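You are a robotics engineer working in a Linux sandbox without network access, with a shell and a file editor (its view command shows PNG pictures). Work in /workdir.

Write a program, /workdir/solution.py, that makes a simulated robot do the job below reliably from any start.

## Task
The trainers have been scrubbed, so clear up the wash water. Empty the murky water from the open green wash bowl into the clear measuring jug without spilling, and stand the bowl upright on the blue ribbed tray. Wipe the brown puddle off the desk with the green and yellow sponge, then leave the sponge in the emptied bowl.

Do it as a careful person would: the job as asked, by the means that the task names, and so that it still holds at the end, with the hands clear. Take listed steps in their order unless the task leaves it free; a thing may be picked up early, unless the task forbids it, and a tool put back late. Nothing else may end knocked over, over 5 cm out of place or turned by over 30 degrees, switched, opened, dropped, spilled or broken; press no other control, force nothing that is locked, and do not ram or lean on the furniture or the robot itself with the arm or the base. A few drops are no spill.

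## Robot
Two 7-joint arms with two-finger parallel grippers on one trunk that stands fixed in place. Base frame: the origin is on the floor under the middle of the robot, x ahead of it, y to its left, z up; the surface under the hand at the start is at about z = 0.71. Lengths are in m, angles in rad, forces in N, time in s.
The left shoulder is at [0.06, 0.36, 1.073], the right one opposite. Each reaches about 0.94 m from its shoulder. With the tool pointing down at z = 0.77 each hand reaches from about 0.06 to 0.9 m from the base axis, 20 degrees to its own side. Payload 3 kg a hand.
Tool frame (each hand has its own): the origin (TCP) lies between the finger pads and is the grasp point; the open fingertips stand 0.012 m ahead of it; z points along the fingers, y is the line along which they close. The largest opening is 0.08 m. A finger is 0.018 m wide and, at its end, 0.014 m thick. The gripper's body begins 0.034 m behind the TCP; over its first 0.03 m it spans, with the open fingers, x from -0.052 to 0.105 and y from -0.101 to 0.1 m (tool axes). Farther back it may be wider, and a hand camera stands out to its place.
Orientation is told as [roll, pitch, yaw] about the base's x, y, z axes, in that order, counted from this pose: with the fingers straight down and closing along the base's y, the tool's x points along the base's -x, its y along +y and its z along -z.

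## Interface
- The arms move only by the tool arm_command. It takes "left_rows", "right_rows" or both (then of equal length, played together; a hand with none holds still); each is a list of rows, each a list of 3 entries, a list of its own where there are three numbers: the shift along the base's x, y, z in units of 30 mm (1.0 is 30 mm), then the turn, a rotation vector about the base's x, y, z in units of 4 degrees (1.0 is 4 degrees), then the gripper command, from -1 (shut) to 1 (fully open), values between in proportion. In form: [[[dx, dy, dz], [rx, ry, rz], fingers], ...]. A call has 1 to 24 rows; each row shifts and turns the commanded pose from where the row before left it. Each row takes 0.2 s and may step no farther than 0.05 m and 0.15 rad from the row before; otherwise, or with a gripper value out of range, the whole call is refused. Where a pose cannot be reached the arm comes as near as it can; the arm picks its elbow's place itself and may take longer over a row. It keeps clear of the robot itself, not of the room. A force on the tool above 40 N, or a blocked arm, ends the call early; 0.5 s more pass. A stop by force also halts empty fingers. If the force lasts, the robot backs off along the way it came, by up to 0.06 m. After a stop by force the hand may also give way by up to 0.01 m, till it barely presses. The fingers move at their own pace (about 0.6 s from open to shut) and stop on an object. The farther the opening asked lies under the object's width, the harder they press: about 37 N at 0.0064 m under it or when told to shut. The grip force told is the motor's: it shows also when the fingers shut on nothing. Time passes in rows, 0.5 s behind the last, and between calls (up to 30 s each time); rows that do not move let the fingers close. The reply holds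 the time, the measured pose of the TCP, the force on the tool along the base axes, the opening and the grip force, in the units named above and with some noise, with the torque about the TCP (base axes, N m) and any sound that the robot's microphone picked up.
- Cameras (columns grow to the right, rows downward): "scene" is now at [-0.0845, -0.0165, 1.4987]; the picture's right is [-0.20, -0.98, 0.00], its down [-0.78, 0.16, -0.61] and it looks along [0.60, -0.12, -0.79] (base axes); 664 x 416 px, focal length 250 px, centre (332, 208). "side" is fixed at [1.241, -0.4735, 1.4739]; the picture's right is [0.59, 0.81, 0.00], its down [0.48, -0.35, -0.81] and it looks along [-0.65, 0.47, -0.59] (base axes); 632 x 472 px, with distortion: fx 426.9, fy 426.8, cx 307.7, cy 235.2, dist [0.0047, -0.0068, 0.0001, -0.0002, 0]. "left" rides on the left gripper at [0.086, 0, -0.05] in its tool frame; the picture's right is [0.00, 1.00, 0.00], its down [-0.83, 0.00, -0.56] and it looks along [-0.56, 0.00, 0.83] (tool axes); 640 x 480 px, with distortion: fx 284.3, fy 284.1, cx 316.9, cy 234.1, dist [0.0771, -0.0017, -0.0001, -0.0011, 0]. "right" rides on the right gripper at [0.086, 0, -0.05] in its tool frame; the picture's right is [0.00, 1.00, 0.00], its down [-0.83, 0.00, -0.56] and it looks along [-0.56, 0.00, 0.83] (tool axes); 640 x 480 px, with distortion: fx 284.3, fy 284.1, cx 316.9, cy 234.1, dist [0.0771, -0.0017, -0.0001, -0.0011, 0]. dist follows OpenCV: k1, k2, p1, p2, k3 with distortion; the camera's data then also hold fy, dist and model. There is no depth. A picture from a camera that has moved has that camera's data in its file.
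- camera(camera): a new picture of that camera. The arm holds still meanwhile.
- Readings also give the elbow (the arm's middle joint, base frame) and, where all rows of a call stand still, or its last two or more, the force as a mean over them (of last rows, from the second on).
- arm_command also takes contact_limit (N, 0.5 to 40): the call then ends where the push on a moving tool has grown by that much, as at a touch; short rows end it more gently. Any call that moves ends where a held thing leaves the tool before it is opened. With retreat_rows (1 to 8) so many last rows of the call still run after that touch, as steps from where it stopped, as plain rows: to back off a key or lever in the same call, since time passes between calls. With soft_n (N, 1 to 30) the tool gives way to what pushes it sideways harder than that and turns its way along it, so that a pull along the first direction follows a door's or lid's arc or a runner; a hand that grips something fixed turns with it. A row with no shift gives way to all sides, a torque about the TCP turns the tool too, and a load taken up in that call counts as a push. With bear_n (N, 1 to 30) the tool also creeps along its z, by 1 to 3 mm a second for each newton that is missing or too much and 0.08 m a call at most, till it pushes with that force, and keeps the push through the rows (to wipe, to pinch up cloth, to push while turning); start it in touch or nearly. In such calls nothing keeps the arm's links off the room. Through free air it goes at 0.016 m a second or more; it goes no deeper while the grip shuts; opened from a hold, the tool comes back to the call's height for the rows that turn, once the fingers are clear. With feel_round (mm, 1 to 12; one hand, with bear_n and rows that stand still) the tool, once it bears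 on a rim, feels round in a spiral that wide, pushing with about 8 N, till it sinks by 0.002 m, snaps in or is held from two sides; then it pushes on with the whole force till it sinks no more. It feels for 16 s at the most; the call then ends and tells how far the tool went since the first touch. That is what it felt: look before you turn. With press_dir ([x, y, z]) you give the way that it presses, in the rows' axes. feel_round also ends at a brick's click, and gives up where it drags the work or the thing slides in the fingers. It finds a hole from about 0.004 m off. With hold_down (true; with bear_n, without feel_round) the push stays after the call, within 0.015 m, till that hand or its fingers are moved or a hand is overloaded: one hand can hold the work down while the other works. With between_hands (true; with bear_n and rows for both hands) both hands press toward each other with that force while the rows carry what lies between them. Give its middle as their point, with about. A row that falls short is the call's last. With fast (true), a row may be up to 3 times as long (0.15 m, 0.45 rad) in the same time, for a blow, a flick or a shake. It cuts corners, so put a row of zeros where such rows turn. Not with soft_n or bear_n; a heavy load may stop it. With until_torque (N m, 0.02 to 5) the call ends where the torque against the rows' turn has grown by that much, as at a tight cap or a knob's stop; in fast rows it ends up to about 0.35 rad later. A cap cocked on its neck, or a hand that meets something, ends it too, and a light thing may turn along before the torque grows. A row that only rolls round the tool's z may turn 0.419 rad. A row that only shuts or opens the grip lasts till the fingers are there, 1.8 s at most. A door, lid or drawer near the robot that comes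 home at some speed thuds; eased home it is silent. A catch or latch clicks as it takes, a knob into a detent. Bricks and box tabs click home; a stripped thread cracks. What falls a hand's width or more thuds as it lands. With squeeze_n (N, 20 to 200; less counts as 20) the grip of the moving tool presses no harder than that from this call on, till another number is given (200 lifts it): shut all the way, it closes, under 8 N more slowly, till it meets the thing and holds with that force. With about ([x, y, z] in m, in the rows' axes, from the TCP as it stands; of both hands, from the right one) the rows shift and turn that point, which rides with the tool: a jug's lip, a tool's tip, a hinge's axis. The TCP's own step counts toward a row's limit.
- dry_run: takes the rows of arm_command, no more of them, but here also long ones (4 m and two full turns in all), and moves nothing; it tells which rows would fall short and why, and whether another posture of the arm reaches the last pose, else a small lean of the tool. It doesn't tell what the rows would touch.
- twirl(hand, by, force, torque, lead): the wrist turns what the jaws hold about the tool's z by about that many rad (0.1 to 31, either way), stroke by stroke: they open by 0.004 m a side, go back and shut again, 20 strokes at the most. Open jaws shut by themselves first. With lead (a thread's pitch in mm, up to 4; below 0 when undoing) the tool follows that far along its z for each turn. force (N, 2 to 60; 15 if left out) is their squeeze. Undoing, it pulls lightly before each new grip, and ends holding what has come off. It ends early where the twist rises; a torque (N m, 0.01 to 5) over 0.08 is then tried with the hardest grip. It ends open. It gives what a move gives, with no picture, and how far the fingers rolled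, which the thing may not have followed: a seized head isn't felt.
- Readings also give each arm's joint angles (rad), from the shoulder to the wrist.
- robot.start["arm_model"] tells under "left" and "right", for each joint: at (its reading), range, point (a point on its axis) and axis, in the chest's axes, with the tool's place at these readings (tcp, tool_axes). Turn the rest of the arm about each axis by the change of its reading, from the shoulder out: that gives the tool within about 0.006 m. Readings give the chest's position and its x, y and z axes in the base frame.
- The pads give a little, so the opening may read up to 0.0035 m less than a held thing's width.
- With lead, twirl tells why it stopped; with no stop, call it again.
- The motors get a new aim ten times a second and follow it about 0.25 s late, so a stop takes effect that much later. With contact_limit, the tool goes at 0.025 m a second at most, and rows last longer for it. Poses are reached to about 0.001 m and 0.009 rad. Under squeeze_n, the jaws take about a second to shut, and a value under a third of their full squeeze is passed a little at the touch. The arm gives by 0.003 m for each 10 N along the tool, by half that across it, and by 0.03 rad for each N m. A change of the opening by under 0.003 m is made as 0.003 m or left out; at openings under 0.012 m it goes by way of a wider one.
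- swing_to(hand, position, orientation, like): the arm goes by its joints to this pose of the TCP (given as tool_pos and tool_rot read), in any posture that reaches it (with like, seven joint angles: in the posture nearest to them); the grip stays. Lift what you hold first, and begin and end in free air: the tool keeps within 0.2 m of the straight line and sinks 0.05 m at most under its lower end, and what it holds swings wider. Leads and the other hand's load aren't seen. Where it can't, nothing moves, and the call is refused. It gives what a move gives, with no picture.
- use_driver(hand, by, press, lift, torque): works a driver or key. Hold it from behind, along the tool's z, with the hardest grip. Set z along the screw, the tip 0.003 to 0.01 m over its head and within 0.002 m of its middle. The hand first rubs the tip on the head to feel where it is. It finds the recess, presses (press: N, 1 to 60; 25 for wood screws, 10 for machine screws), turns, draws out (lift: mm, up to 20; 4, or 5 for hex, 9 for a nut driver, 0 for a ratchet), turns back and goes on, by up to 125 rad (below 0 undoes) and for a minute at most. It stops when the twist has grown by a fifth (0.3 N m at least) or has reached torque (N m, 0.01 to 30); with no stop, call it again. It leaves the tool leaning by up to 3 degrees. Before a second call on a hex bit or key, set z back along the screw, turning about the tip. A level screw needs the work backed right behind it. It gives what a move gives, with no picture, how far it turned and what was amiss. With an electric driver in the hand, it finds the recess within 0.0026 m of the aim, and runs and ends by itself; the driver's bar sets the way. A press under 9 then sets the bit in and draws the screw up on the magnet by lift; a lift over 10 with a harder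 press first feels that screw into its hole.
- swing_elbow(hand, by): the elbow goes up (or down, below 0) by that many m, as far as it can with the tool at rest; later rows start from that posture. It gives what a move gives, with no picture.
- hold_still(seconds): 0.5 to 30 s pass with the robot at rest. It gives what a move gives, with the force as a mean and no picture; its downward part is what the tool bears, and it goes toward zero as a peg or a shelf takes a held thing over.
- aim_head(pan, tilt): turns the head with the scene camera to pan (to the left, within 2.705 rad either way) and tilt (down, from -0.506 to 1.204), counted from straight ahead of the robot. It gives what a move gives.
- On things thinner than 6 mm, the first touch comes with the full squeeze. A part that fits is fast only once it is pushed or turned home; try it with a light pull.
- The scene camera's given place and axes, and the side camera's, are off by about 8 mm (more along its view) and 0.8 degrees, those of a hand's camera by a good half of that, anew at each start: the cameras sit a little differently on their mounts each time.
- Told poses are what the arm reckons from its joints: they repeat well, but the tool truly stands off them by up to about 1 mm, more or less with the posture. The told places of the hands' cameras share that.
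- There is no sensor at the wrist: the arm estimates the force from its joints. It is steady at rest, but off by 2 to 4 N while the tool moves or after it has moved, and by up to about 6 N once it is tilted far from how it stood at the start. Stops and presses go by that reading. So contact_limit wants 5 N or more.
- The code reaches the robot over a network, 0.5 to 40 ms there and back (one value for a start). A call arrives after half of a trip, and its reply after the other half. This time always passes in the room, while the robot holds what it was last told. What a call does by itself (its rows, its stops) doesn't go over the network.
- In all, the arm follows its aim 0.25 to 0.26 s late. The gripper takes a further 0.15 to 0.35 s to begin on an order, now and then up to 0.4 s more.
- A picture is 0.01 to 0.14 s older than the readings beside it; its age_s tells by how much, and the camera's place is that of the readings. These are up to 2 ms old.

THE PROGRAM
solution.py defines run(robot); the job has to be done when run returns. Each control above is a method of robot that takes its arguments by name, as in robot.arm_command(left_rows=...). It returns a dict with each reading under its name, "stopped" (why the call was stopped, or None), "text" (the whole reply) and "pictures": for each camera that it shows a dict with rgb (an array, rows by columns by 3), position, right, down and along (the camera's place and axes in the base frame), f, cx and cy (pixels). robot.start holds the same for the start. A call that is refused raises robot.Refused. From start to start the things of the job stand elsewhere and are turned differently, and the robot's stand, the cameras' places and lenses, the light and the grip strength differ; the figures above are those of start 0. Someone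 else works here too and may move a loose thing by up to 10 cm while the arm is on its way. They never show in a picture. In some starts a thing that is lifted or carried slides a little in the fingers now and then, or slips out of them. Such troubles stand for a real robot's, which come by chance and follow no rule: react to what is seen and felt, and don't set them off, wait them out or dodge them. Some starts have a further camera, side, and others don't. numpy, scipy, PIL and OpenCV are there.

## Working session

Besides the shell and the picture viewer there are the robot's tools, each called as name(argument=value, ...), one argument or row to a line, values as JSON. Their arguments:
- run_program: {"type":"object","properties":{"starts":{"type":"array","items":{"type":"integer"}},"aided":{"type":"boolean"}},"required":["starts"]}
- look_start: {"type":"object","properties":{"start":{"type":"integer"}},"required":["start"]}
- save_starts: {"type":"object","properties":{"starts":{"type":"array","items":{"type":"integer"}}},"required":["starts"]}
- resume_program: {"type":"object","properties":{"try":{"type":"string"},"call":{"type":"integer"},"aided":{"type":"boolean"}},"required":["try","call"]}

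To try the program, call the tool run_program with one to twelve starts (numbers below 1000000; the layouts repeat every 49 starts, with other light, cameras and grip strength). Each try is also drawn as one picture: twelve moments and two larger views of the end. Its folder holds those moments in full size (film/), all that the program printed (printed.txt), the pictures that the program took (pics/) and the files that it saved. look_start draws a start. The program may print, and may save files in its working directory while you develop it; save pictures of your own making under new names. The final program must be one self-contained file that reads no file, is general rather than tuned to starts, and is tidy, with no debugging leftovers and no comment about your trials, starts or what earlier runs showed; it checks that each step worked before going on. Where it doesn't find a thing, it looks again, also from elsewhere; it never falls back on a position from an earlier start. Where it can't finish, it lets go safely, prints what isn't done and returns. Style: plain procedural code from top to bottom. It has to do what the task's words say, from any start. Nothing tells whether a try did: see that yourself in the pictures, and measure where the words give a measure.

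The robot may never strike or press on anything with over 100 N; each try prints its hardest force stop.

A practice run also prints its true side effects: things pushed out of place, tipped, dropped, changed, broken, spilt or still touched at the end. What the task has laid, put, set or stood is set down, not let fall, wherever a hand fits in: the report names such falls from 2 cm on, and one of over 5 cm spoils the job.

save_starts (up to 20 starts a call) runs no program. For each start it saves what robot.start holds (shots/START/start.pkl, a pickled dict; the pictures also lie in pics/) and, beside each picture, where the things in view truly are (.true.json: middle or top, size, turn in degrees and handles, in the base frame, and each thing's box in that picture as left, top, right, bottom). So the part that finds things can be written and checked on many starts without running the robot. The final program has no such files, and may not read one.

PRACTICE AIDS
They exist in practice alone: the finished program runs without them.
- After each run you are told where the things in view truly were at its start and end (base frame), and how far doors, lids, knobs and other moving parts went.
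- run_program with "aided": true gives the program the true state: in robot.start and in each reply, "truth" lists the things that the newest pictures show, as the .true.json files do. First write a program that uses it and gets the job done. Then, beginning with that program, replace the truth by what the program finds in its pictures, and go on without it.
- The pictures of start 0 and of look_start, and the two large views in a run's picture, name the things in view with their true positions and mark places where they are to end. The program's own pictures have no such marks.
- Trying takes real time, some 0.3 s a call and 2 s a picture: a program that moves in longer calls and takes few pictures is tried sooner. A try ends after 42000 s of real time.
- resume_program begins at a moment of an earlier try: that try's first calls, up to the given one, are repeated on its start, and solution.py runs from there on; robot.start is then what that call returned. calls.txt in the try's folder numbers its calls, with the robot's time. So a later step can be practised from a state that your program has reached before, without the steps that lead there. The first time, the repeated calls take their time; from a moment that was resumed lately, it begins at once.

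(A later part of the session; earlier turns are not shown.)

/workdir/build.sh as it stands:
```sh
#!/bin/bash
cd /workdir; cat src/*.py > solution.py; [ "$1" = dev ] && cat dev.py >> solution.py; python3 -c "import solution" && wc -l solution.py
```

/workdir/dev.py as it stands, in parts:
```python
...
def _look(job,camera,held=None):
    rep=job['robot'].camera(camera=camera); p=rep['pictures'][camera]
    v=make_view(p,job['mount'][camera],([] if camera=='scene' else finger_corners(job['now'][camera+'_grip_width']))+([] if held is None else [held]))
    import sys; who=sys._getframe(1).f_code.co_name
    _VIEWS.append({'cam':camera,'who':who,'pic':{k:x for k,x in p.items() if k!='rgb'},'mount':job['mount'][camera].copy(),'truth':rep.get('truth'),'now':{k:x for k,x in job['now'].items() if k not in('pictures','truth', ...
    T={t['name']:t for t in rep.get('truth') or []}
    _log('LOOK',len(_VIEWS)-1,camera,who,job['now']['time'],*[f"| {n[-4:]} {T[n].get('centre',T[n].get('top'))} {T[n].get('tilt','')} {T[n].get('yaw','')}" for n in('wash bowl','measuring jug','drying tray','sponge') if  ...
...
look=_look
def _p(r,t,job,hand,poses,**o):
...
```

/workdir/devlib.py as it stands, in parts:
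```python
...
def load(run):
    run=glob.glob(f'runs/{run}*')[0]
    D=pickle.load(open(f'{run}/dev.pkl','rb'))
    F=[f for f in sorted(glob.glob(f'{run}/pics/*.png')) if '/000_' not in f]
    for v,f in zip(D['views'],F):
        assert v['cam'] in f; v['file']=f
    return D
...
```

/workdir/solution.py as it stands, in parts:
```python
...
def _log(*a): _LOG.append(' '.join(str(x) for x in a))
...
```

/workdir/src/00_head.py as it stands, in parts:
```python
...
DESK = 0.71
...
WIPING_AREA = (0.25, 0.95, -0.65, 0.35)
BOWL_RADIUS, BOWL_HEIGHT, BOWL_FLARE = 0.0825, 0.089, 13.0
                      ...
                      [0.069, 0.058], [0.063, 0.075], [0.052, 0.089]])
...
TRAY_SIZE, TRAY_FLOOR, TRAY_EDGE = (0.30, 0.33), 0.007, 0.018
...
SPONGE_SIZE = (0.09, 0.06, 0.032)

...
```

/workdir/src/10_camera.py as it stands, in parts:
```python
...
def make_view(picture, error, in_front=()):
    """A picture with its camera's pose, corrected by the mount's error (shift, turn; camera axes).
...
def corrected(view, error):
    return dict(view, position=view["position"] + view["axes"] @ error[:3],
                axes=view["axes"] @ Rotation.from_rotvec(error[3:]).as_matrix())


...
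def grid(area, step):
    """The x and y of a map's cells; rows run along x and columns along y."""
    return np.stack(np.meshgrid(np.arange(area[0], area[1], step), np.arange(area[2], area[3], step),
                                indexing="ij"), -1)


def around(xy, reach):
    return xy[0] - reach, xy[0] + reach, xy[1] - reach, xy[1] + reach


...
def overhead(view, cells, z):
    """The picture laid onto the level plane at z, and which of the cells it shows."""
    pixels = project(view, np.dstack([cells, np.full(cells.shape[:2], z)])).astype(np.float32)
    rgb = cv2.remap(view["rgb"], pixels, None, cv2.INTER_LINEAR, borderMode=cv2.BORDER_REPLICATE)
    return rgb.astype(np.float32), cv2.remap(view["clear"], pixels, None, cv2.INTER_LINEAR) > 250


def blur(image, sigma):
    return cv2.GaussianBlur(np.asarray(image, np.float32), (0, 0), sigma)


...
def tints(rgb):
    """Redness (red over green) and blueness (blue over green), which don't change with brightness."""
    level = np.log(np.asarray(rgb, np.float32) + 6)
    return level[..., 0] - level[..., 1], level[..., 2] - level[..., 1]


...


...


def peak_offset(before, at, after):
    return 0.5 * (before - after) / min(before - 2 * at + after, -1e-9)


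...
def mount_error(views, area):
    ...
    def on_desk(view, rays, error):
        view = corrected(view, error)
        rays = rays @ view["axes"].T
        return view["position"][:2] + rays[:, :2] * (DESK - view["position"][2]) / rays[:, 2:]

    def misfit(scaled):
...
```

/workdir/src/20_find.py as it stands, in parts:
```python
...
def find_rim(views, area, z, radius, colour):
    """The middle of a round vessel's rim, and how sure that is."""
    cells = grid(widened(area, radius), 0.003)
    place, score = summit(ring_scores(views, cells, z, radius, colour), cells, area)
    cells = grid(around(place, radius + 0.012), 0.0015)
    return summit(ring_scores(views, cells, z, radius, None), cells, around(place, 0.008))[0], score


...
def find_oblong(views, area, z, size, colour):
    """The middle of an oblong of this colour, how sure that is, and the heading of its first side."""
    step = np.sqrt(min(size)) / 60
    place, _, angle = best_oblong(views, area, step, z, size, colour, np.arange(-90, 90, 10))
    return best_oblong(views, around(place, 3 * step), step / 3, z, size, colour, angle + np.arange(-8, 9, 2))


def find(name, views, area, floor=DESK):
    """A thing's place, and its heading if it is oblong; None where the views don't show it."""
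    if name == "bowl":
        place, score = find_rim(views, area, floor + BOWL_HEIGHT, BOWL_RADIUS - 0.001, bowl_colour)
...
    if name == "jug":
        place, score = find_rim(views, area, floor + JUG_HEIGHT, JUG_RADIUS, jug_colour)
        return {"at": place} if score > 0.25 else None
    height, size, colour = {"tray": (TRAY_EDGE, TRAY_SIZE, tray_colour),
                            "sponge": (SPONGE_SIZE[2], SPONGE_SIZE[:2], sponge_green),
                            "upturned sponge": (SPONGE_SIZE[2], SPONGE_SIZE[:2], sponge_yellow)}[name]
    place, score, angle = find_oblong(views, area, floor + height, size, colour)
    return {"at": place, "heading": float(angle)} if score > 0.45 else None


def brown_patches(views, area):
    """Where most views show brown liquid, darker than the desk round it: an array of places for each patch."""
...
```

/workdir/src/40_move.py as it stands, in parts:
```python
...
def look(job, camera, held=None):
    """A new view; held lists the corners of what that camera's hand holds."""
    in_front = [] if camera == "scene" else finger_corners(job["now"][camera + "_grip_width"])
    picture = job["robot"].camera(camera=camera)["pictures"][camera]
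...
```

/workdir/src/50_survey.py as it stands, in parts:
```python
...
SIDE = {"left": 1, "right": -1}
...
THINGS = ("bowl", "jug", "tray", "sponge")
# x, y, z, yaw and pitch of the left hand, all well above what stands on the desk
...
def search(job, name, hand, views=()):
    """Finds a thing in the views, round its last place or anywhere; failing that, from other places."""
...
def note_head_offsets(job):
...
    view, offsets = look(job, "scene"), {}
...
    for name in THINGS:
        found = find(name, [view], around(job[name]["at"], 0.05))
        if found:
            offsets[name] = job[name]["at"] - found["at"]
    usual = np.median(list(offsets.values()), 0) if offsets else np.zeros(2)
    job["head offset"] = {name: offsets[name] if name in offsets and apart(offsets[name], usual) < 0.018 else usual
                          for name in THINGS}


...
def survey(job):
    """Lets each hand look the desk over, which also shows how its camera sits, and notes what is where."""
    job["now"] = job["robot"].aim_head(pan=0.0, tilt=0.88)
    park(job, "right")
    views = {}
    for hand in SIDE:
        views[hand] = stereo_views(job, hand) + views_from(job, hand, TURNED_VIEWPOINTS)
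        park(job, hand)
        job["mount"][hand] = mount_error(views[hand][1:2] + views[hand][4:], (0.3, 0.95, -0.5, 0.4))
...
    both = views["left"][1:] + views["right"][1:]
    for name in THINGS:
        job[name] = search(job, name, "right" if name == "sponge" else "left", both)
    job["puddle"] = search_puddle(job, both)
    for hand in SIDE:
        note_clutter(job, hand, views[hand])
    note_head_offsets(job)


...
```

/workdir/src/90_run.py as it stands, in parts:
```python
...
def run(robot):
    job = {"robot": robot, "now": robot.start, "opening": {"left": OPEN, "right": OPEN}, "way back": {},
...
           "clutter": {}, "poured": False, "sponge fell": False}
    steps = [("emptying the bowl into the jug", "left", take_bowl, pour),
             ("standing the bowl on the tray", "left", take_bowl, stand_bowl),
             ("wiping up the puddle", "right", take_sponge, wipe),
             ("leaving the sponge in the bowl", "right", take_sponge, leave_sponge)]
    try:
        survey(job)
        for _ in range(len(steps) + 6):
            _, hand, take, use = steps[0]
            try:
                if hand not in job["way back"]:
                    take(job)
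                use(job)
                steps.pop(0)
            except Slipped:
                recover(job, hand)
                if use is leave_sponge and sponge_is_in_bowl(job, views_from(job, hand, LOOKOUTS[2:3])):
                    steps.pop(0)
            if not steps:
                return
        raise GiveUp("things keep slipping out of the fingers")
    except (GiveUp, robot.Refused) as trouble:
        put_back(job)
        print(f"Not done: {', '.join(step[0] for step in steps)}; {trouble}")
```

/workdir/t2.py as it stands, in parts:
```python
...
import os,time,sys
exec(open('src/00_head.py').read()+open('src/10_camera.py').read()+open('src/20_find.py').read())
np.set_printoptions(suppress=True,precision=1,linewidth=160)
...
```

```bash
cd /workdir && python3 - <<'E'
import re
def sub(f,a,b):
    s=open(f).read(); assert s.count(a)==1,(f,a,s.count(a)); open(f,'w').write(s.replace(a,b))
sub('src/00_head.py','JUG_RADIUS, JUG_FOOT, JUG_HEIGHT, JUG_HANDLE = 0.0575, 0.049, 0.145, 0.107','JUG_RADIUS, JUG_HEIGHT, JUG_HANDLE = 0.0575, 0.145, 0.107')
sub('src/00_head.py','SPONGE_SIZE = (0.09','TRAY_TINTS = np.array([-0.19, 0.045])           # its redness and blueness in a neutral camera\nSPONGE_SIZE = (0.09')
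sub('src/10_camera.py','''def peak_offset(''','''def colour_gains(views):
    """What undoes a camera's colour cast, judged by the tray: the bluest wide thing on the desk."""
    maps = [overhead(view, grid((0.3, 0.85, -0.6, 0.2), 0.004), DESK) for view in views]
    seen = np.concatenate([np.dstack(tints(blur(rgb, 1)))[shown] for rgb, shown in maps])
    cold = seen[:, 1] - seen[:, 0]
    red, blue = np.clip(TRAY_TINTS - np.median(seen[cold >= np.percentile(cold, 88)], 0), -0.16, 0.16)
    return np.exp([red, 0, blue])


def balanced(view, gains):
    return dict(view, rgb=np.clip(view["rgb"] * gains + 0.5, 0, 255).astype(np.uint8))


def peak_offset(''')
sub('src/20_find.py','return {"at": place} if score > 0.3 else None','return {"at": place} if score > 0.38 else None')
sub('src/40_move.py','''    return make_view(picture, job["mount"][camera], in_front + ([] if held is None else [held]))''','''    view = make_view(picture, job["mount"][camera], in_front + ([] if held is None else [held]))
    return balanced(view, job["gains"][camera])''')
sub('src/50_survey.py','''    """Notes by how much the head's camera, which sits a little off, misplaces each thing."""
    view, offsets = look(job, "scene"), {}
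''','''    """Notes the colour cast of the head's camera and by how much, sitting a little off, it misplaces each thing."""
    view, offsets = look(job, "scene"), {}
    job["gains"]["scene"] = colour_gains([view])
    view = balanced(view, job["gains"]["scene"])
''')
sub('src/50_survey.py','''        views[hand] = [corrected(view, job["mount"][hand]) for view in views[hand]]''','''        job["gains"][hand] = colour_gains(views[hand])
        views[hand] = [balanced(corrected(view, job["mount"][hand]), job["gains"][hand]) for view in views[hand]]''')
sub('src/90_run.py','''           "mount": {camera: np.zeros(6) for camera in ("scene", "left", "right")}, "clutter": {},
           "poured"''','''           "mount": dict.fromkeys(CAMERAS, np.zeros(6)), "gains": dict.fromkeys(CAMERAS, np.ones(3)),
           "clutter": {}, "poured"''')
sub('src/50_survey.py','THINGS = (','CAMERAS = ("scene", "left", "right")\nTHINGS = (')
sub('dev.py',"    return v\nlook=_look","    return balanced(v,job['gains'][camera])\nlook=_look")
E
grep -n JUG_FOOT src/*.py; ./build.sh dev
cat > t15.py <<'E'
from devlib import *
import devlib
R=dict(pickle.load(open('tints.pkl','rb')))
seen=set(); S={}
for run in sorted(R,reverse=True):
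    s=run.split('_')[1]
    if s in seen: continue
    seen.add(s); D=load(run); J=D['job']
    L=open(f'runs/{run}/log.txt').read()
    import re
    P={n:eval(re.search(rf" find {n} 12 (\{{.*\}})",L).group(1)) for n in THINGS}
    V={'left':[view(D,k) for k in range(7)],'right':[view(D,k) for k in range(7,14)],'scene':[view(D,14)]}
    G={c:colour_gains(v) for c,v in V.items()}
    for bal in (0,1):
        W={c:[balanced(x,G[c]) if bal else x for x in v] for c,v in V.items()}
        for nm,vs in(('both',W['left'][1:]+W['right'][1:]),('scene',W['scene'])):
            a=lambda n:around(P[n]['at'],.05)
            S.setdefault(('bowl',nm,bal),[]).append((find_rim(vs,a('bowl'),DESK+BOWL_HEIGHT,BOWL_RADIUS-.001,bowl_colour)[1],s))
            S.setdefault(('jug',nm,bal),[]).append((find_rim(vs,a('jug'),DESK+JUG_HEIGHT,JUG_RADIUS,jug_colour)[1],s))
            S.setdefault(('tray',nm,bal),[]).append((find_oblong(vs,a('tray'),DESK+TRAY_EDGE,TRAY_SIZE,tray_colour)[1],s))
            S.setdefault(('sponge',nm,bal),[]).append((find_oblong(vs,a('sponge'),DESK+.032,SPONGE_SIZE[:2],sponge_green)[1],s))
        b=brown_patches(W['left'][1:]+W['right'][1:],WIPING_AREA)
        S.setdefault(('puddle','both',bal),[]).append((len(b[0]),s)); S.setdefault(('puddle2','both',bal),[]).append((-len(b[1]) if len(b)>1 else 0,s))
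for k in sorted(S):
    v=sorted(S[k]); print(k,[(round(a,2),b[5:]) for a,b in v[:5]],round(v[len(v)//2][0],2))
E
time python3 t15.py
```

```text
1284 solution.py
('bowl', 'both', 0) [(0.7, '130'), (0.72, '104'), (0.72, '106'), (0.73, '117'), (0.75, '124')] 0.78
('bowl', 'both', 1) [(0.69, '130'), (0.72, '104'), (0.73, '106'), (0.73, '117'), (0.75, '124')] 0.78
('bowl', 'scene', 0) [(0.52, '103'), (0.59, '106'), (0.6, '135'), (0.63, '116'), (0.64, '0')] 0.74
('bowl', 'scene', 1) [(0.51, '103'), (0.59, '135'), (0.6, '106'), (0.63, '116'), (0.63, '0')] 0.74
('jug', 'both', 0) [(0.31, '136'), (0.45, '126'), (0.45, '134'), (0.46, '85'), (0.48, '127')] 0.56
('jug', 'both', 1) [(0.45, '126'), (0.45, '134'), (0.46, '136'), (0.46, '85'), (0.48, '127')] 0.56
('jug', 'scene', 0) [(0.43, '62'), (0.44, '123'), (0.47, '116'), (0.48, '135'), (0.5, '125')] 0.56
('jug', 'scene', 1) [(0.47, '116'), (0.48, '123'), (0.48, '135'), (0.5, '125'), (0.5, '117')] 0.57
('puddle', 'both', 0) [(2089, '105'), (2162, '106'), (2214, '109'), (2216, '107'), (2217, '99')] 2326
('puddle', 'both', 1) [(2207, '106'), (2228, '111'), (2232, '99'), (2245, '125'), (2250, '101')] 2338
('puddle2', 'both', 0) [(-216, '136'), (-108, '103'), (-39, '127'), (-22, '126'), (-15, '117')] 0
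('puddle2', 'both', 1) [(-38, '127'), (-15, '117'), (-8, '109'), (-5, '0'), (-5, '111')] 0
('sponge', 'both', 0) [(0.75, '125'), (0.77, '109'), (0.77, '85'), (0.77, '105'), (0.77, '104')] 0.81
('sponge', 'both', 1) [(0.76, '85'), (0.76, '125'), (0.77, '134'), (0.78, '117'), (0.78, '104')] 0.84
('sponge', 'scene', 0) [(0.81, '85'), (0.82, '110'), (0.86, '116'), (0.87, '65'), (0.87, '105')] 0.91
('sponge', 'scene', 1) [(0.85, '110'), (0.89, '62'), (0.89, '101'), (0.89, '116'), (0.89, '135')] 0.92
('tray', 'both', 0) [(0.63, '136'), (0.81, '123'), (0.82, '121'), (0.82, '128'), (0.83, '110')] 0.92
('tray', 'both', 1) [(0.86, '131'), (0.86, '110'), (0.87, '137'), (0.89, '118'), (0.9, '120')] 0.94
('tray', 'scene', 0) [(0.3, '62'), (0.78, '137'), (0.89, '110'), (0.91, '131'), (0.92, '65')] 0.96
('tray', 'scene', 1) [(0.92, '123'), (0.93, '130'), (0.94, '125'), (0.94, '110'), (0.94, '111')] 0.97
real	1m30.732s
user	1m23.858s
sys	0m8.278s
```

```bash
cd /workdir; cat t12.py; python3 t12.py | tail -70
```

```text
import re
from devlib import *
for r in sorted(glob.glob('runs/01[678]_*')+glob.glob('runs/02[3-9]*')):
    if not os.path.exists(r+'/log.txt'): continue
    L=open(r+'/log.txt').read().splitlines(); out=[]
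    for i,l in enumerate(L):
        m=re.search(r"play left 5 .*\] (\[[^\]]*\]) F.* w (\S+) (\S+)",l)
        if m and float(m.group(3))>20: out.append(f"{m.group(2)} {m.group(3)} yaw {m.group(1).split()[-1][:-1]}")
    print(r[5:],out,'SLIP' if any('recover' in l for l in L) else '', [l[:12]+l[-60:] for l in L if 'left the' in l or 'held thing' in l][:1])
D=load('023_start125'); E=load('023_start124')
mont([cv2.resize(cv2.imread(X['views'][k]['file']),(426,320)) for X,k in((D,17),(D,18),(D,21),(E,17),(E,24),(E,25))],'v/a.png',3)
016_start0 ['0.0043 37.1 yaw 30.0']  []
016_start101 ['0.0033 34.3 yaw -6.0']  ['  play rightrow 6 (right hand): the held thing left the tool; the comma ']
016_start102 ['0.0038 29.7 yaw 18.0']  []
016_start103 ['0.0029 37.8 yaw 6.0']  []
016_start104 ['0.0036 30.1 yaw 18.0']  []
016_start105 ['0.0033 36.2 yaw 18.0']  []
016_start65 ['0.0031 38.0 yaw -114.0']  ['  play rightrow 6 (right hand): the held thing left the tool; the comma ']
016_start85 ['0.0038 27.8 yaw -6.0']  []
017_start101 ['0.0036 33.6 yaw -6.0']  []
017_start106 []  []
017_start107 ['0.0031 37.8 yaw 18.0']  []
017_start108 ['0.003 39.1 yaw 6.0']  []
017_start109 ['0.0042 29.6 yaw 18.0']  []
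017_start110 ['0.0042 32.0 yaw -30.0']  []
017_start111 ['0.0043 34.2 yaw 30.0']  []
017_start112 ['0.004 37.7 yaw 18.0']  []
017_start113 ['0.003 41.1 yaw 6.0']  []
017_start65 ['0.0031 38.6 yaw -114.0']  []
018_start100 ['0.0032 31.0 yaw 18.0']  []
018_start106 ['0.0043 35.1 yaw -162.0']  []
018_start115 ['0.0036 37.1 yaw 18.0']  []
018_start116 []  []
018_start117 ['0.0044 43.9 yaw 6.0']  []
018_start118 ['0.0043 29.6 yaw -138.0']  []
018_start119 ['0.004 43.0 yaw 30.0']  []
018_start120 ['0.0042 38.3 yaw 30.0'] SLIP []
018_start121 ['0.0043 41.7 yaw 17.0']  []
018_start122 ['0.0031 38.3 yaw 30.0']  []
018_start123 ['0.0035 37.8 yaw -138.0']  []
018_start99 ['0.0031 39.2 yaw -6.0']  []
023_start106 ['0.0038 35.1 yaw -150.0', '0.0038 35.2 yaw -172.0', '0.0038 35.0 yaw -172.0']  []
023_start116 ['0.0031 38.9 yaw -114.0']  []
023_start120 ['0.0039 38.0 yaw 150.0']  []
023_start124 ['0.0043 43.8 yaw -6.0', '0.0037 44.3 yaw -6.0'] SLIP []
023_start125 ['0.004 38.9 yaw -29.0']  []
023_start126 ['0.0042 39.1 yaw 6.0']  []
023_start127 ['0.0042 39.9 yaw 30.0']  []
023_start128 ['0.0031 39.2 yaw 30.0']  []
023_start129 ['0.0042 31.0 yaw 30.0']  []
023_start130 ['0.0044 32.1 yaw 6.0']  []
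023_start131 ['0.0042 29.3 yaw 18.0']  []
023_start132 ['0.0044 32.2 yaw 30.0']  []
024_start114 ['0.0044 35.2 yaw -102.0', '0.0044 34.8 yaw -176.0']  []
024_start116 ['0.0031 38.8 yaw -126.0']  []
024_start120 ['0.0031 37.2 yaw 18.0'] SLIP []
024_start131 ['0.0043 28.7 yaw 18.0']  []
024_start133 ['0.0029 38.0 yaw 30.0']  []
024_start134 ['0.0031 33.7 yaw 6.0']  []
024_start135 ['0.0043 28.9 yaw 6.0']  []
024_start136 ['0.0035 34.1 yaw 30.0']  []
024_start137 ['0.0043 38.3 yaw 18.0']  []
024_start62 ['0.0042 39.2 yaw 30.0']  []
```

```bash
cd /workdir && cat runs/024_start114/printed.txt; grep -v "^ extend\|rim score\|oblong score" runs/024_start114/log.txt | cut -c1-150 | awk '/== take_bowl/{p=1} /== pour/{p=0} p' | head -60; echo; cat runs/023_start106/printed.txt;  grep -v "^ extend\|rim score\|oblong score" runs/023_start106/log.txt | cut -c1-150 | awk '/== take_bowl/{p=1} /== pour/{p=0} p' | head -30
```

```text
== take_bowl 52.9
  play left 19  t 63.9 [0.8375, 0.3319, 0.9417] [13.0, 0.0, -102.0] F [-1.0, 0.1, -0.3] T [-0.11, -0.05, -0.08] w 0.0481 0.1 q [-0.17, 0.76, 0.26, 1.3
  play left 4  t 65.2 [0.8578, 0.3278, 0.8534] [13.0, -0.0, -102.0] F [-0.6, -0.5, 0.7] T [-0.14, -0.13, -0.04] w 0.0481 0.1 q [-0.13, 0.97, 0.24, 1.2
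LOOK 15 left take_bowl 65.2
 find bowl 1 {'at': [0.9483, 0.3075]}
LOOK 16 scene seen_by_head 65.2
 find jug 1 {'at': [0.7046, 0.2149]}
  play left 3  t 66.5 [0.8647, 0.325, 0.8196] [13.0, -0.0, -102.0] F [-0.1, -0.2, 0.6] T [-0.08, -0.21, -0.02] w 0.0481 0.1 q [-0.12, 1.06, 0.23, 1.15
  play left 23 {'contact_limit': 6} t 71.6 [0.8737, 0.3234, 0.7755] [13.0, -0.0, -102.0] F [-1.2, -0.6, 0.8] T [0.03, -0.02, 0.11] w 0.0481 0.1 q [-0.
  play left 5  t 73.9 [0.8739, 0.3226, 0.776] [14.0, 0.0, -102.0] F [-0.5, -0.8, 1.9] T [-0.03, -0.17, -0.03] w 0.0044 35.2 q [-0.09, 1.19, 0.22, 1.03
LOOK 17 left lift_bowl 73.9
 rim_in_fingers slide -1 roll 0.0
  play left 3  t 75.8 [0.8747, 0.3226, 0.8062] [12.0, 0.0, -102.0] F [-1.2, 0.6, -5.2] T [0.05, 0.13, -0.03] w 0.0044 34.3 q [-0.09, 1.14, 0.22, 1.03,
  play left 8  t 78.7 [0.8748, 0.3247, 0.8841] [13.0, 0.0, -102.0] F [-0.8, -0.3, -6.1] T [-0.17, 0.15, -0.07] w 0.0044 35.1 q [-0.12, 0.99, 0.24, 1.1
  play left 13  t 81.8 [0.834, 0.4354, 0.9167] [13.0, -0.0, -102.0] F [-1.8, 0.7, -4.2] T [-0.23, 0.08, -0.03] w 0.0044 35.2 q [-0.32, 0.8, 0.28, 1.36
  play left 4  t 83.1 [0.8336, 0.4358, 0.9527] [13.0, -0.0, -102.0] F [-0.1, 0.1, -4.5] T [-0.17, 0.24, -0.15] w 0.0044 34.9 q [-0.32, 0.75, 0.29, 1.3
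LOOK 18 left lift_bowl 83.1
 rim_in_fingers slide 0 roll 0.0

== take_bowl 52.0
  play left 23  t 63.7 [0.8192, 0.342, 0.9405] [13.0, -0.0, -150.0] F [-0.9, -0.3, 1.4] T [-0.08, 0.08, 0.06] w 0.0481 0.1 q [-0.2, 0.76, 0.25, 1.34, 
  play left 4  t 65.0 [0.8294, 0.3238, 0.8543] [13.0, 0.0, -150.0] F [0.4, -0.4, 1.0] T [-0.07, 0.1, 0.18] w 0.0481 0.1 q [-0.16, 0.92, 0.25, 1.3, 0.0
LOOK 15 left take_bowl 65.0 | bowl [0.879, 0.242, 0.755] 0 -90.0 |  jug [0.679, 0.269, 0.782] 0 148.0 | tray [0.359, -0.008, 0.717]  -178.0 | onge [0.
 find bowl 1 {'at': [0.8767, 0.2428]}
LOOK 16 scene seen_by_head 65.0 | bowl [0.879, 0.242, 0.755] 0 -90.0 |  jug [0.679, 0.269, 0.782] 0 148.0 | tray [0.359, -0.008, 0.717]  -178.0 | onge
 find jug 1 {'at': [0.6762, 0.2684]}
  play left 3  t 66.2 [0.8343, 0.3167, 0.8197] [13.0, -0.0, -150.0] F [-0.5, 0.7, 0.5] T [-0.23, 0.08, 0.09] w 0.0481 0.1 q [-0.14, 1.0, 0.24, 1.24, -
  play left 23 {'contact_limit': 6} t 71.3 [0.8389, 0.3077, 0.7753] [13.0, 0.0, -150.0] F [-0.3, 0.2, 0.9] T [-0.07, -0.15, 0.37] w 0.0481 0.2 q [-0.1
  play left 5  t 73.4 [0.8389, 0.3072, 0.7761] [14.0, 0.0, -150.0] F [0.0, 0.8, 1.7] T [-0.21, -0.14, 0.16] w 0.0038 35.1 q [-0.13, 1.1, 0.24, 1.18, -
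LOOK 17 left lift_bowl 73.4 | bowl [0.877, 0.243, 0.755] 0 -90.0 |  jug [0.679, 0.269, 0.782] 0 148.0 | tray [0.359, -0.008, 0.717]  -178.0 | onge [0.
 rim_in_fingers slide 6 roll 3.0
  play left 3  t 74.7 [0.8386, 0.3088, 0.8053] [12.0, 0.0, -150.0] F [0.7, -0.2, -6.3] T [0.17, 0.22, 0.09] w 0.0038 35.1 q [-0.12, 1.04, 0.24, 1.19, 
  play left 8  t 76.8 [0.8392, 0.3074, 0.8857] [13.0, 0.0, -150.0] F [-0.5, 0.0, -6.3] T [0.21, 0.18, 0.13] w 0.0038 35.0 q [-0.15, 0.91, 0.27, 1.23, 
  play left 13  t 80.0 [0.7989, 0.4197, 0.9153] [13.0, 0.0, -150.0] F [0.5, -0.2, -3.9] T [0.42, 0.38, 0.06] w 0.0038 34.9 q [-0.34, 0.74, 0.29, 1.44,
  play left 4  t 81.3 [0.7974, 0.421, 0.9525] [13.0, 0.0, -150.0] F [-0.3, -0.4, -6.0] T [0.21, 0.15, 0.03] w 0.0038 34.6 q [-0.36, 0.69, 0.3, 1.43, 0
LOOK 18 left lift_bowl 81.3 | bowl [0.836, 0.358, 0.93] 1 -90.0 |  jug [0.679, 0.269, 0.782] 0 148.0 | tray [0.359, -0.008, 0.717]  -178.0 | onge [0.6
 rim_in_fingers slide -1 roll 4.5
```

```bash
cd /workdir
cat > trouble.py <<'E'

# ======== faked troubles
_done=set()
def _once(k):
    if k in _done: return False
    _done.add(k); return True
def _shift(job,name,d):
    job[name]=dict(job[name],at=job[name]['at']+d); _log('#### shifted',name,job[name]['at'])
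def _before(name,fn):
    f=globals()[name]
    def g(job,*a,**k):
        fn(job); return f(job,*a,**k)
    globals()[name]=g
def _sg(job,k): return 1 if (int(abs(job['robot'].start['left_tool_pos'][0])*1e4)>>k)&1 else -1
_before('take_bowl',lambda j:_once('b') and _shift(j,'bowl',[-0.05,0.07*_sg(j,0)]))
_before('pour',lambda j:_once('j') and _shift(j,'jug',[0.05*_sg(j,1),0.07*_sg(j,2)]))
_before('stand_bowl',lambda j:_once('t') and _shift(j,'tray',[0.06,0.07*_sg(j,3)]))
_before('ways_to_sponge',lambda j:_once('s') and _shift(j,'sponge',[0.05*_sg(j,1),0.07*_sg(j,0)]))
_before('leave_sponge',lambda j:_once('l') and _shift(j,'bowl',[0.05,0.07*_sg(j,2)]))
def _drop(j):
    if _once('d'):
        _log('#### drop'); r=j['robot']
        r.arm_command(right_rows=[[[0,0,0.5],[0,0,0],0]]*3+[[[0,0,0],[0,0,0],1]]*5+[[[0,0,0],[0,0,0],0]]*4)
_before('plan_wipe',_drop)
E
./build.sh dev && cat trouble.py >> solution.py && python3 -c "import solution"
```

```text
1284 solution.py
```

run_program(
  starts=[147,148,150,152],
)

```text
start 147: the program ran to its end; ended at 295 s after 176 calls; force stops 0; side effects: none; picture: runs/025_start147/film.png
truly, at the start (base frame, m): wash bowl middle [0.808, 0.349, 0.755], turned 83.0 degrees; measuring jug middle [0.422, 0.181, 0.782], turned -153.0 degrees; drying tray top [0.42, -0.1, 0.717], turned -90.0 degrees; sponge middle [0.707, -0.375, 0.726]
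truly, at the end (base frame, m): wash bowl middle [0.425, -0.104, 0.762], turned -62.0 degrees; measuring jug middle [0.421, 0.182, 0.782], turned -154.0 degrees; drying tray top [0.42, -0.1, 0.717], turned -90.0 degrees; sponge middle [0.426, -0.108, 0.742]; nail brush middle [0.56, -0.445, 0.727], turned -102.0 degrees
truly, parts that move: left desk drawer slides from 0 (shut) to 260 (open) mm: 0 at the start, 0 to 0 on the way, 0 at the end; lamp head turns from 0 (shut) to 30 (open) degrees: 0.1 at the start, 0.1 to 0.1 on the way, 0.1 at the end; lamp switch turns from 0 (shut) to 60 (open) degrees: 60 at the start, 60 to 60 on the way, 60 at the end; right desk drawer slides from 0 (shut) to 260 (open) mm: 0 at the start, 0 to 0 on the way, 0 at the end; insole ball turns from -50 (shut) to 65 (open) degrees: -0 at the start, -0 to -0 on the way, -0 at the end; insole ball turns from -50 (shut) to 65 (open) degrees: -0 at the start, -0 to -0 on the way, -0 at the end

start 148: the program ran to its end; ended at 284 s after 168 calls; force stops 0; side effects: none; picture: runs/025_start148/film.png
truly, at the start (base frame, m): wash bowl middle [0.825, 0.262, 0.755], turned 5.0 degrees; measuring jug middle [0.598, 0.177, 0.782], turned -29.0 degrees; drying tray top [0.36, -0.137, 0.717], turned 179.0 degrees; sponge middle [0.739, -0.15, 0.726]
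truly, at the end (base frame, m): wash bowl middle [0.354, -0.139, 0.762], turned -126.0 degrees; measuring jug middle [0.598, 0.177, 0.782], turned -29.0 degrees; drying tray top [0.36, -0.137, 0.717], turned 179.0 degrees; sponge middle [0.353, -0.138, 0.742]; tripod column middle [0.4, 0.84, 1.246], slid to 0.0009 (shut 0.0, open 0.38); black tin lid middle [0.508, -0.385, 0.727], turned -90.0 degrees; nail brush middle [0.51, -0.495, 0.727], turned -102.0 degrees; black polish tin middle [0.508, -0.385, 0.719], turned -90.0 degrees
truly, parts that move: lamp head turns from 0 (shut) to 30 (open) degrees: 0.1 at the start, 0.1 to 0.1 on the way, 0.1 at the end; lamp switch turns from 0 (shut) to 60 (open) degrees: 60 at the start, 60 to 60 on the way, 60 at the end; tripod column slides from 0 (shut) to 380 (open) mm: 0.9 at the start, 0.9 to 0.9 on the way, 0.9 at the end; left desk drawer slides from 0 (shut) to 260 (open) mm: 0 at the start, 0 to 0 on the way, 0 at the end; right desk drawer slides from 0 (shut) to 260 (open) mm: 0 at the start, 0 to 0 on the way, 0 at the end; insole ball turns from -50 (shut) to 65 (open) degrees: -0 at the start, -0 to -0 on the way, -0 at the end; insole ball turns from -50 (shut) to 65 (open) degrees: -0 at the start, -0 to -0 on the way, -0 at the end; insole toe turns from -50 (shut) to 65 (open) degrees: -0 at the start, -0 to -0 on the way, -0 at the end

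start 150: the program ran to its end; ended at 307 s after 180 calls; force stops 0; side effects: spilled 32 ml or g; something was spilt; picture: runs/025_start150/film.png
truly, at the start (base frame, m): wash bowl middle [0.767, 0.303, 0.755], turned -173.0 degrees; measuring jug middle [0.492, 0.28, 0.782], turned -49.0 degrees; drying tray top [0.352, -0.051, 0.717], turned -92.0 degrees; sponge middle [0.66, -0.399, 0.726]
truly, at the end (base frame, m): wash bowl middle [0.353, -0.049, 0.762], turned 51.0 degrees; measuring jug middle [0.492, 0.28, 0.782], turned -49.0 degrees; drying tray top [0.352, -0.051, 0.717], turned -92.0 degrees; sponge middle [0.355, -0.047, 0.742]; nail brush middle [0.51, -0.445, 0.727], turned -102.0 degrees; black tin lid middle [0.508, -0.335, 0.727], turned -90.0 degrees; black polish tin middle [0.508, -0.335, 0.719], turned -90.0 degrees
truly, parts that move: lamp head turns from 0 (shut) to 30 (open) degrees: 0.1 at the start, 0.1 to 0.1 on the way, 0.1 at the end; left desk drawer slides from 0 (shut) to 260 (open) mm: 0 at the start, 0 to 0 on the way, 0 at the end; right desk drawer slides from 0 (shut) to 260 (open) mm: 0 at the start, 0 to 0 on the way, 0 at the end; insole ball turns from -50 (shut) to 65 (open) degrees: -0 at the start, -0 to -0 on the way, -0 at the end; insole ball turns from -50 (shut) to 65 (open) degrees: -0 at the start, -0 to -0 on the way, -0 at the end; insole ball turns from -50 (shut) to 65 (open) degrees: -0 at the start, -0 to -0 on the way, -0 at the end

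start 152: the program ran to its end; ended at 181 s after 111 calls; force stops 0; side effects: bowl tipped; spilled 304 ml or g; sponge was laid on the spill, not wiped over it; something was spilt; picture: runs/025_start152/film.png
truly, at the start (base frame, m): wash bowl middle [0.715, 0.189, 0.755], turned -23.0 degrees; measuring jug middle [0.472, 0.295, 0.782], turned 88.0 degrees; drying tray top [0.391, 0.001, 0.717], turned 6.0 degrees; sponge middle [0.669, -0.333, 0.726]; black tin lid middle [0.558, -0.335, 0.727], turned -90.0 degrees; black polish tin middle [0.558, -0.335, 0.719], turned -90.0 degrees
truly, at the end (base frame, m): wash bowl middle [0.707, 0.211, 0.776], turned -14.0 degrees; measuring jug middle [0.472, 0.295, 0.782], turned 88.0 degrees; drying tray top [0.391, 0.001, 0.717], turned 6.0 degrees; sponge middle [0.669, -0.333, 0.726]; nail brush middle [0.56, -0.445, 0.727], turned -102.0 degrees
truly, parts that move: left desk drawer slides from 0 (shut) to 260 (open) mm: 0 at the start, 0 to 0 on the way, 0 at the end; lamp head turns from 0 (shut) to 30 (open) degrees: 0.1 at the start, 0.1 to 0.1 on the way, 0.1 at the end; lamp switch turns from 0 (shut) to 60 (open) degrees: 60 at the start, 60 to 60 on the way, 60 at the end; insole ball turns from -50 (shut) to 65 (open) degrees: -0 at the start, -0 to -0 on the way, -0 at the end
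The bowl slid in the fingers; water may have been spilt
The bowl slipped out of the fingers; water may have been spilt
Not done: emptying the bowl into the jug, standing the bowl on the tray, wiping up the puddle, leaving the sponge in the bowl; the bowl is not to be seen
```

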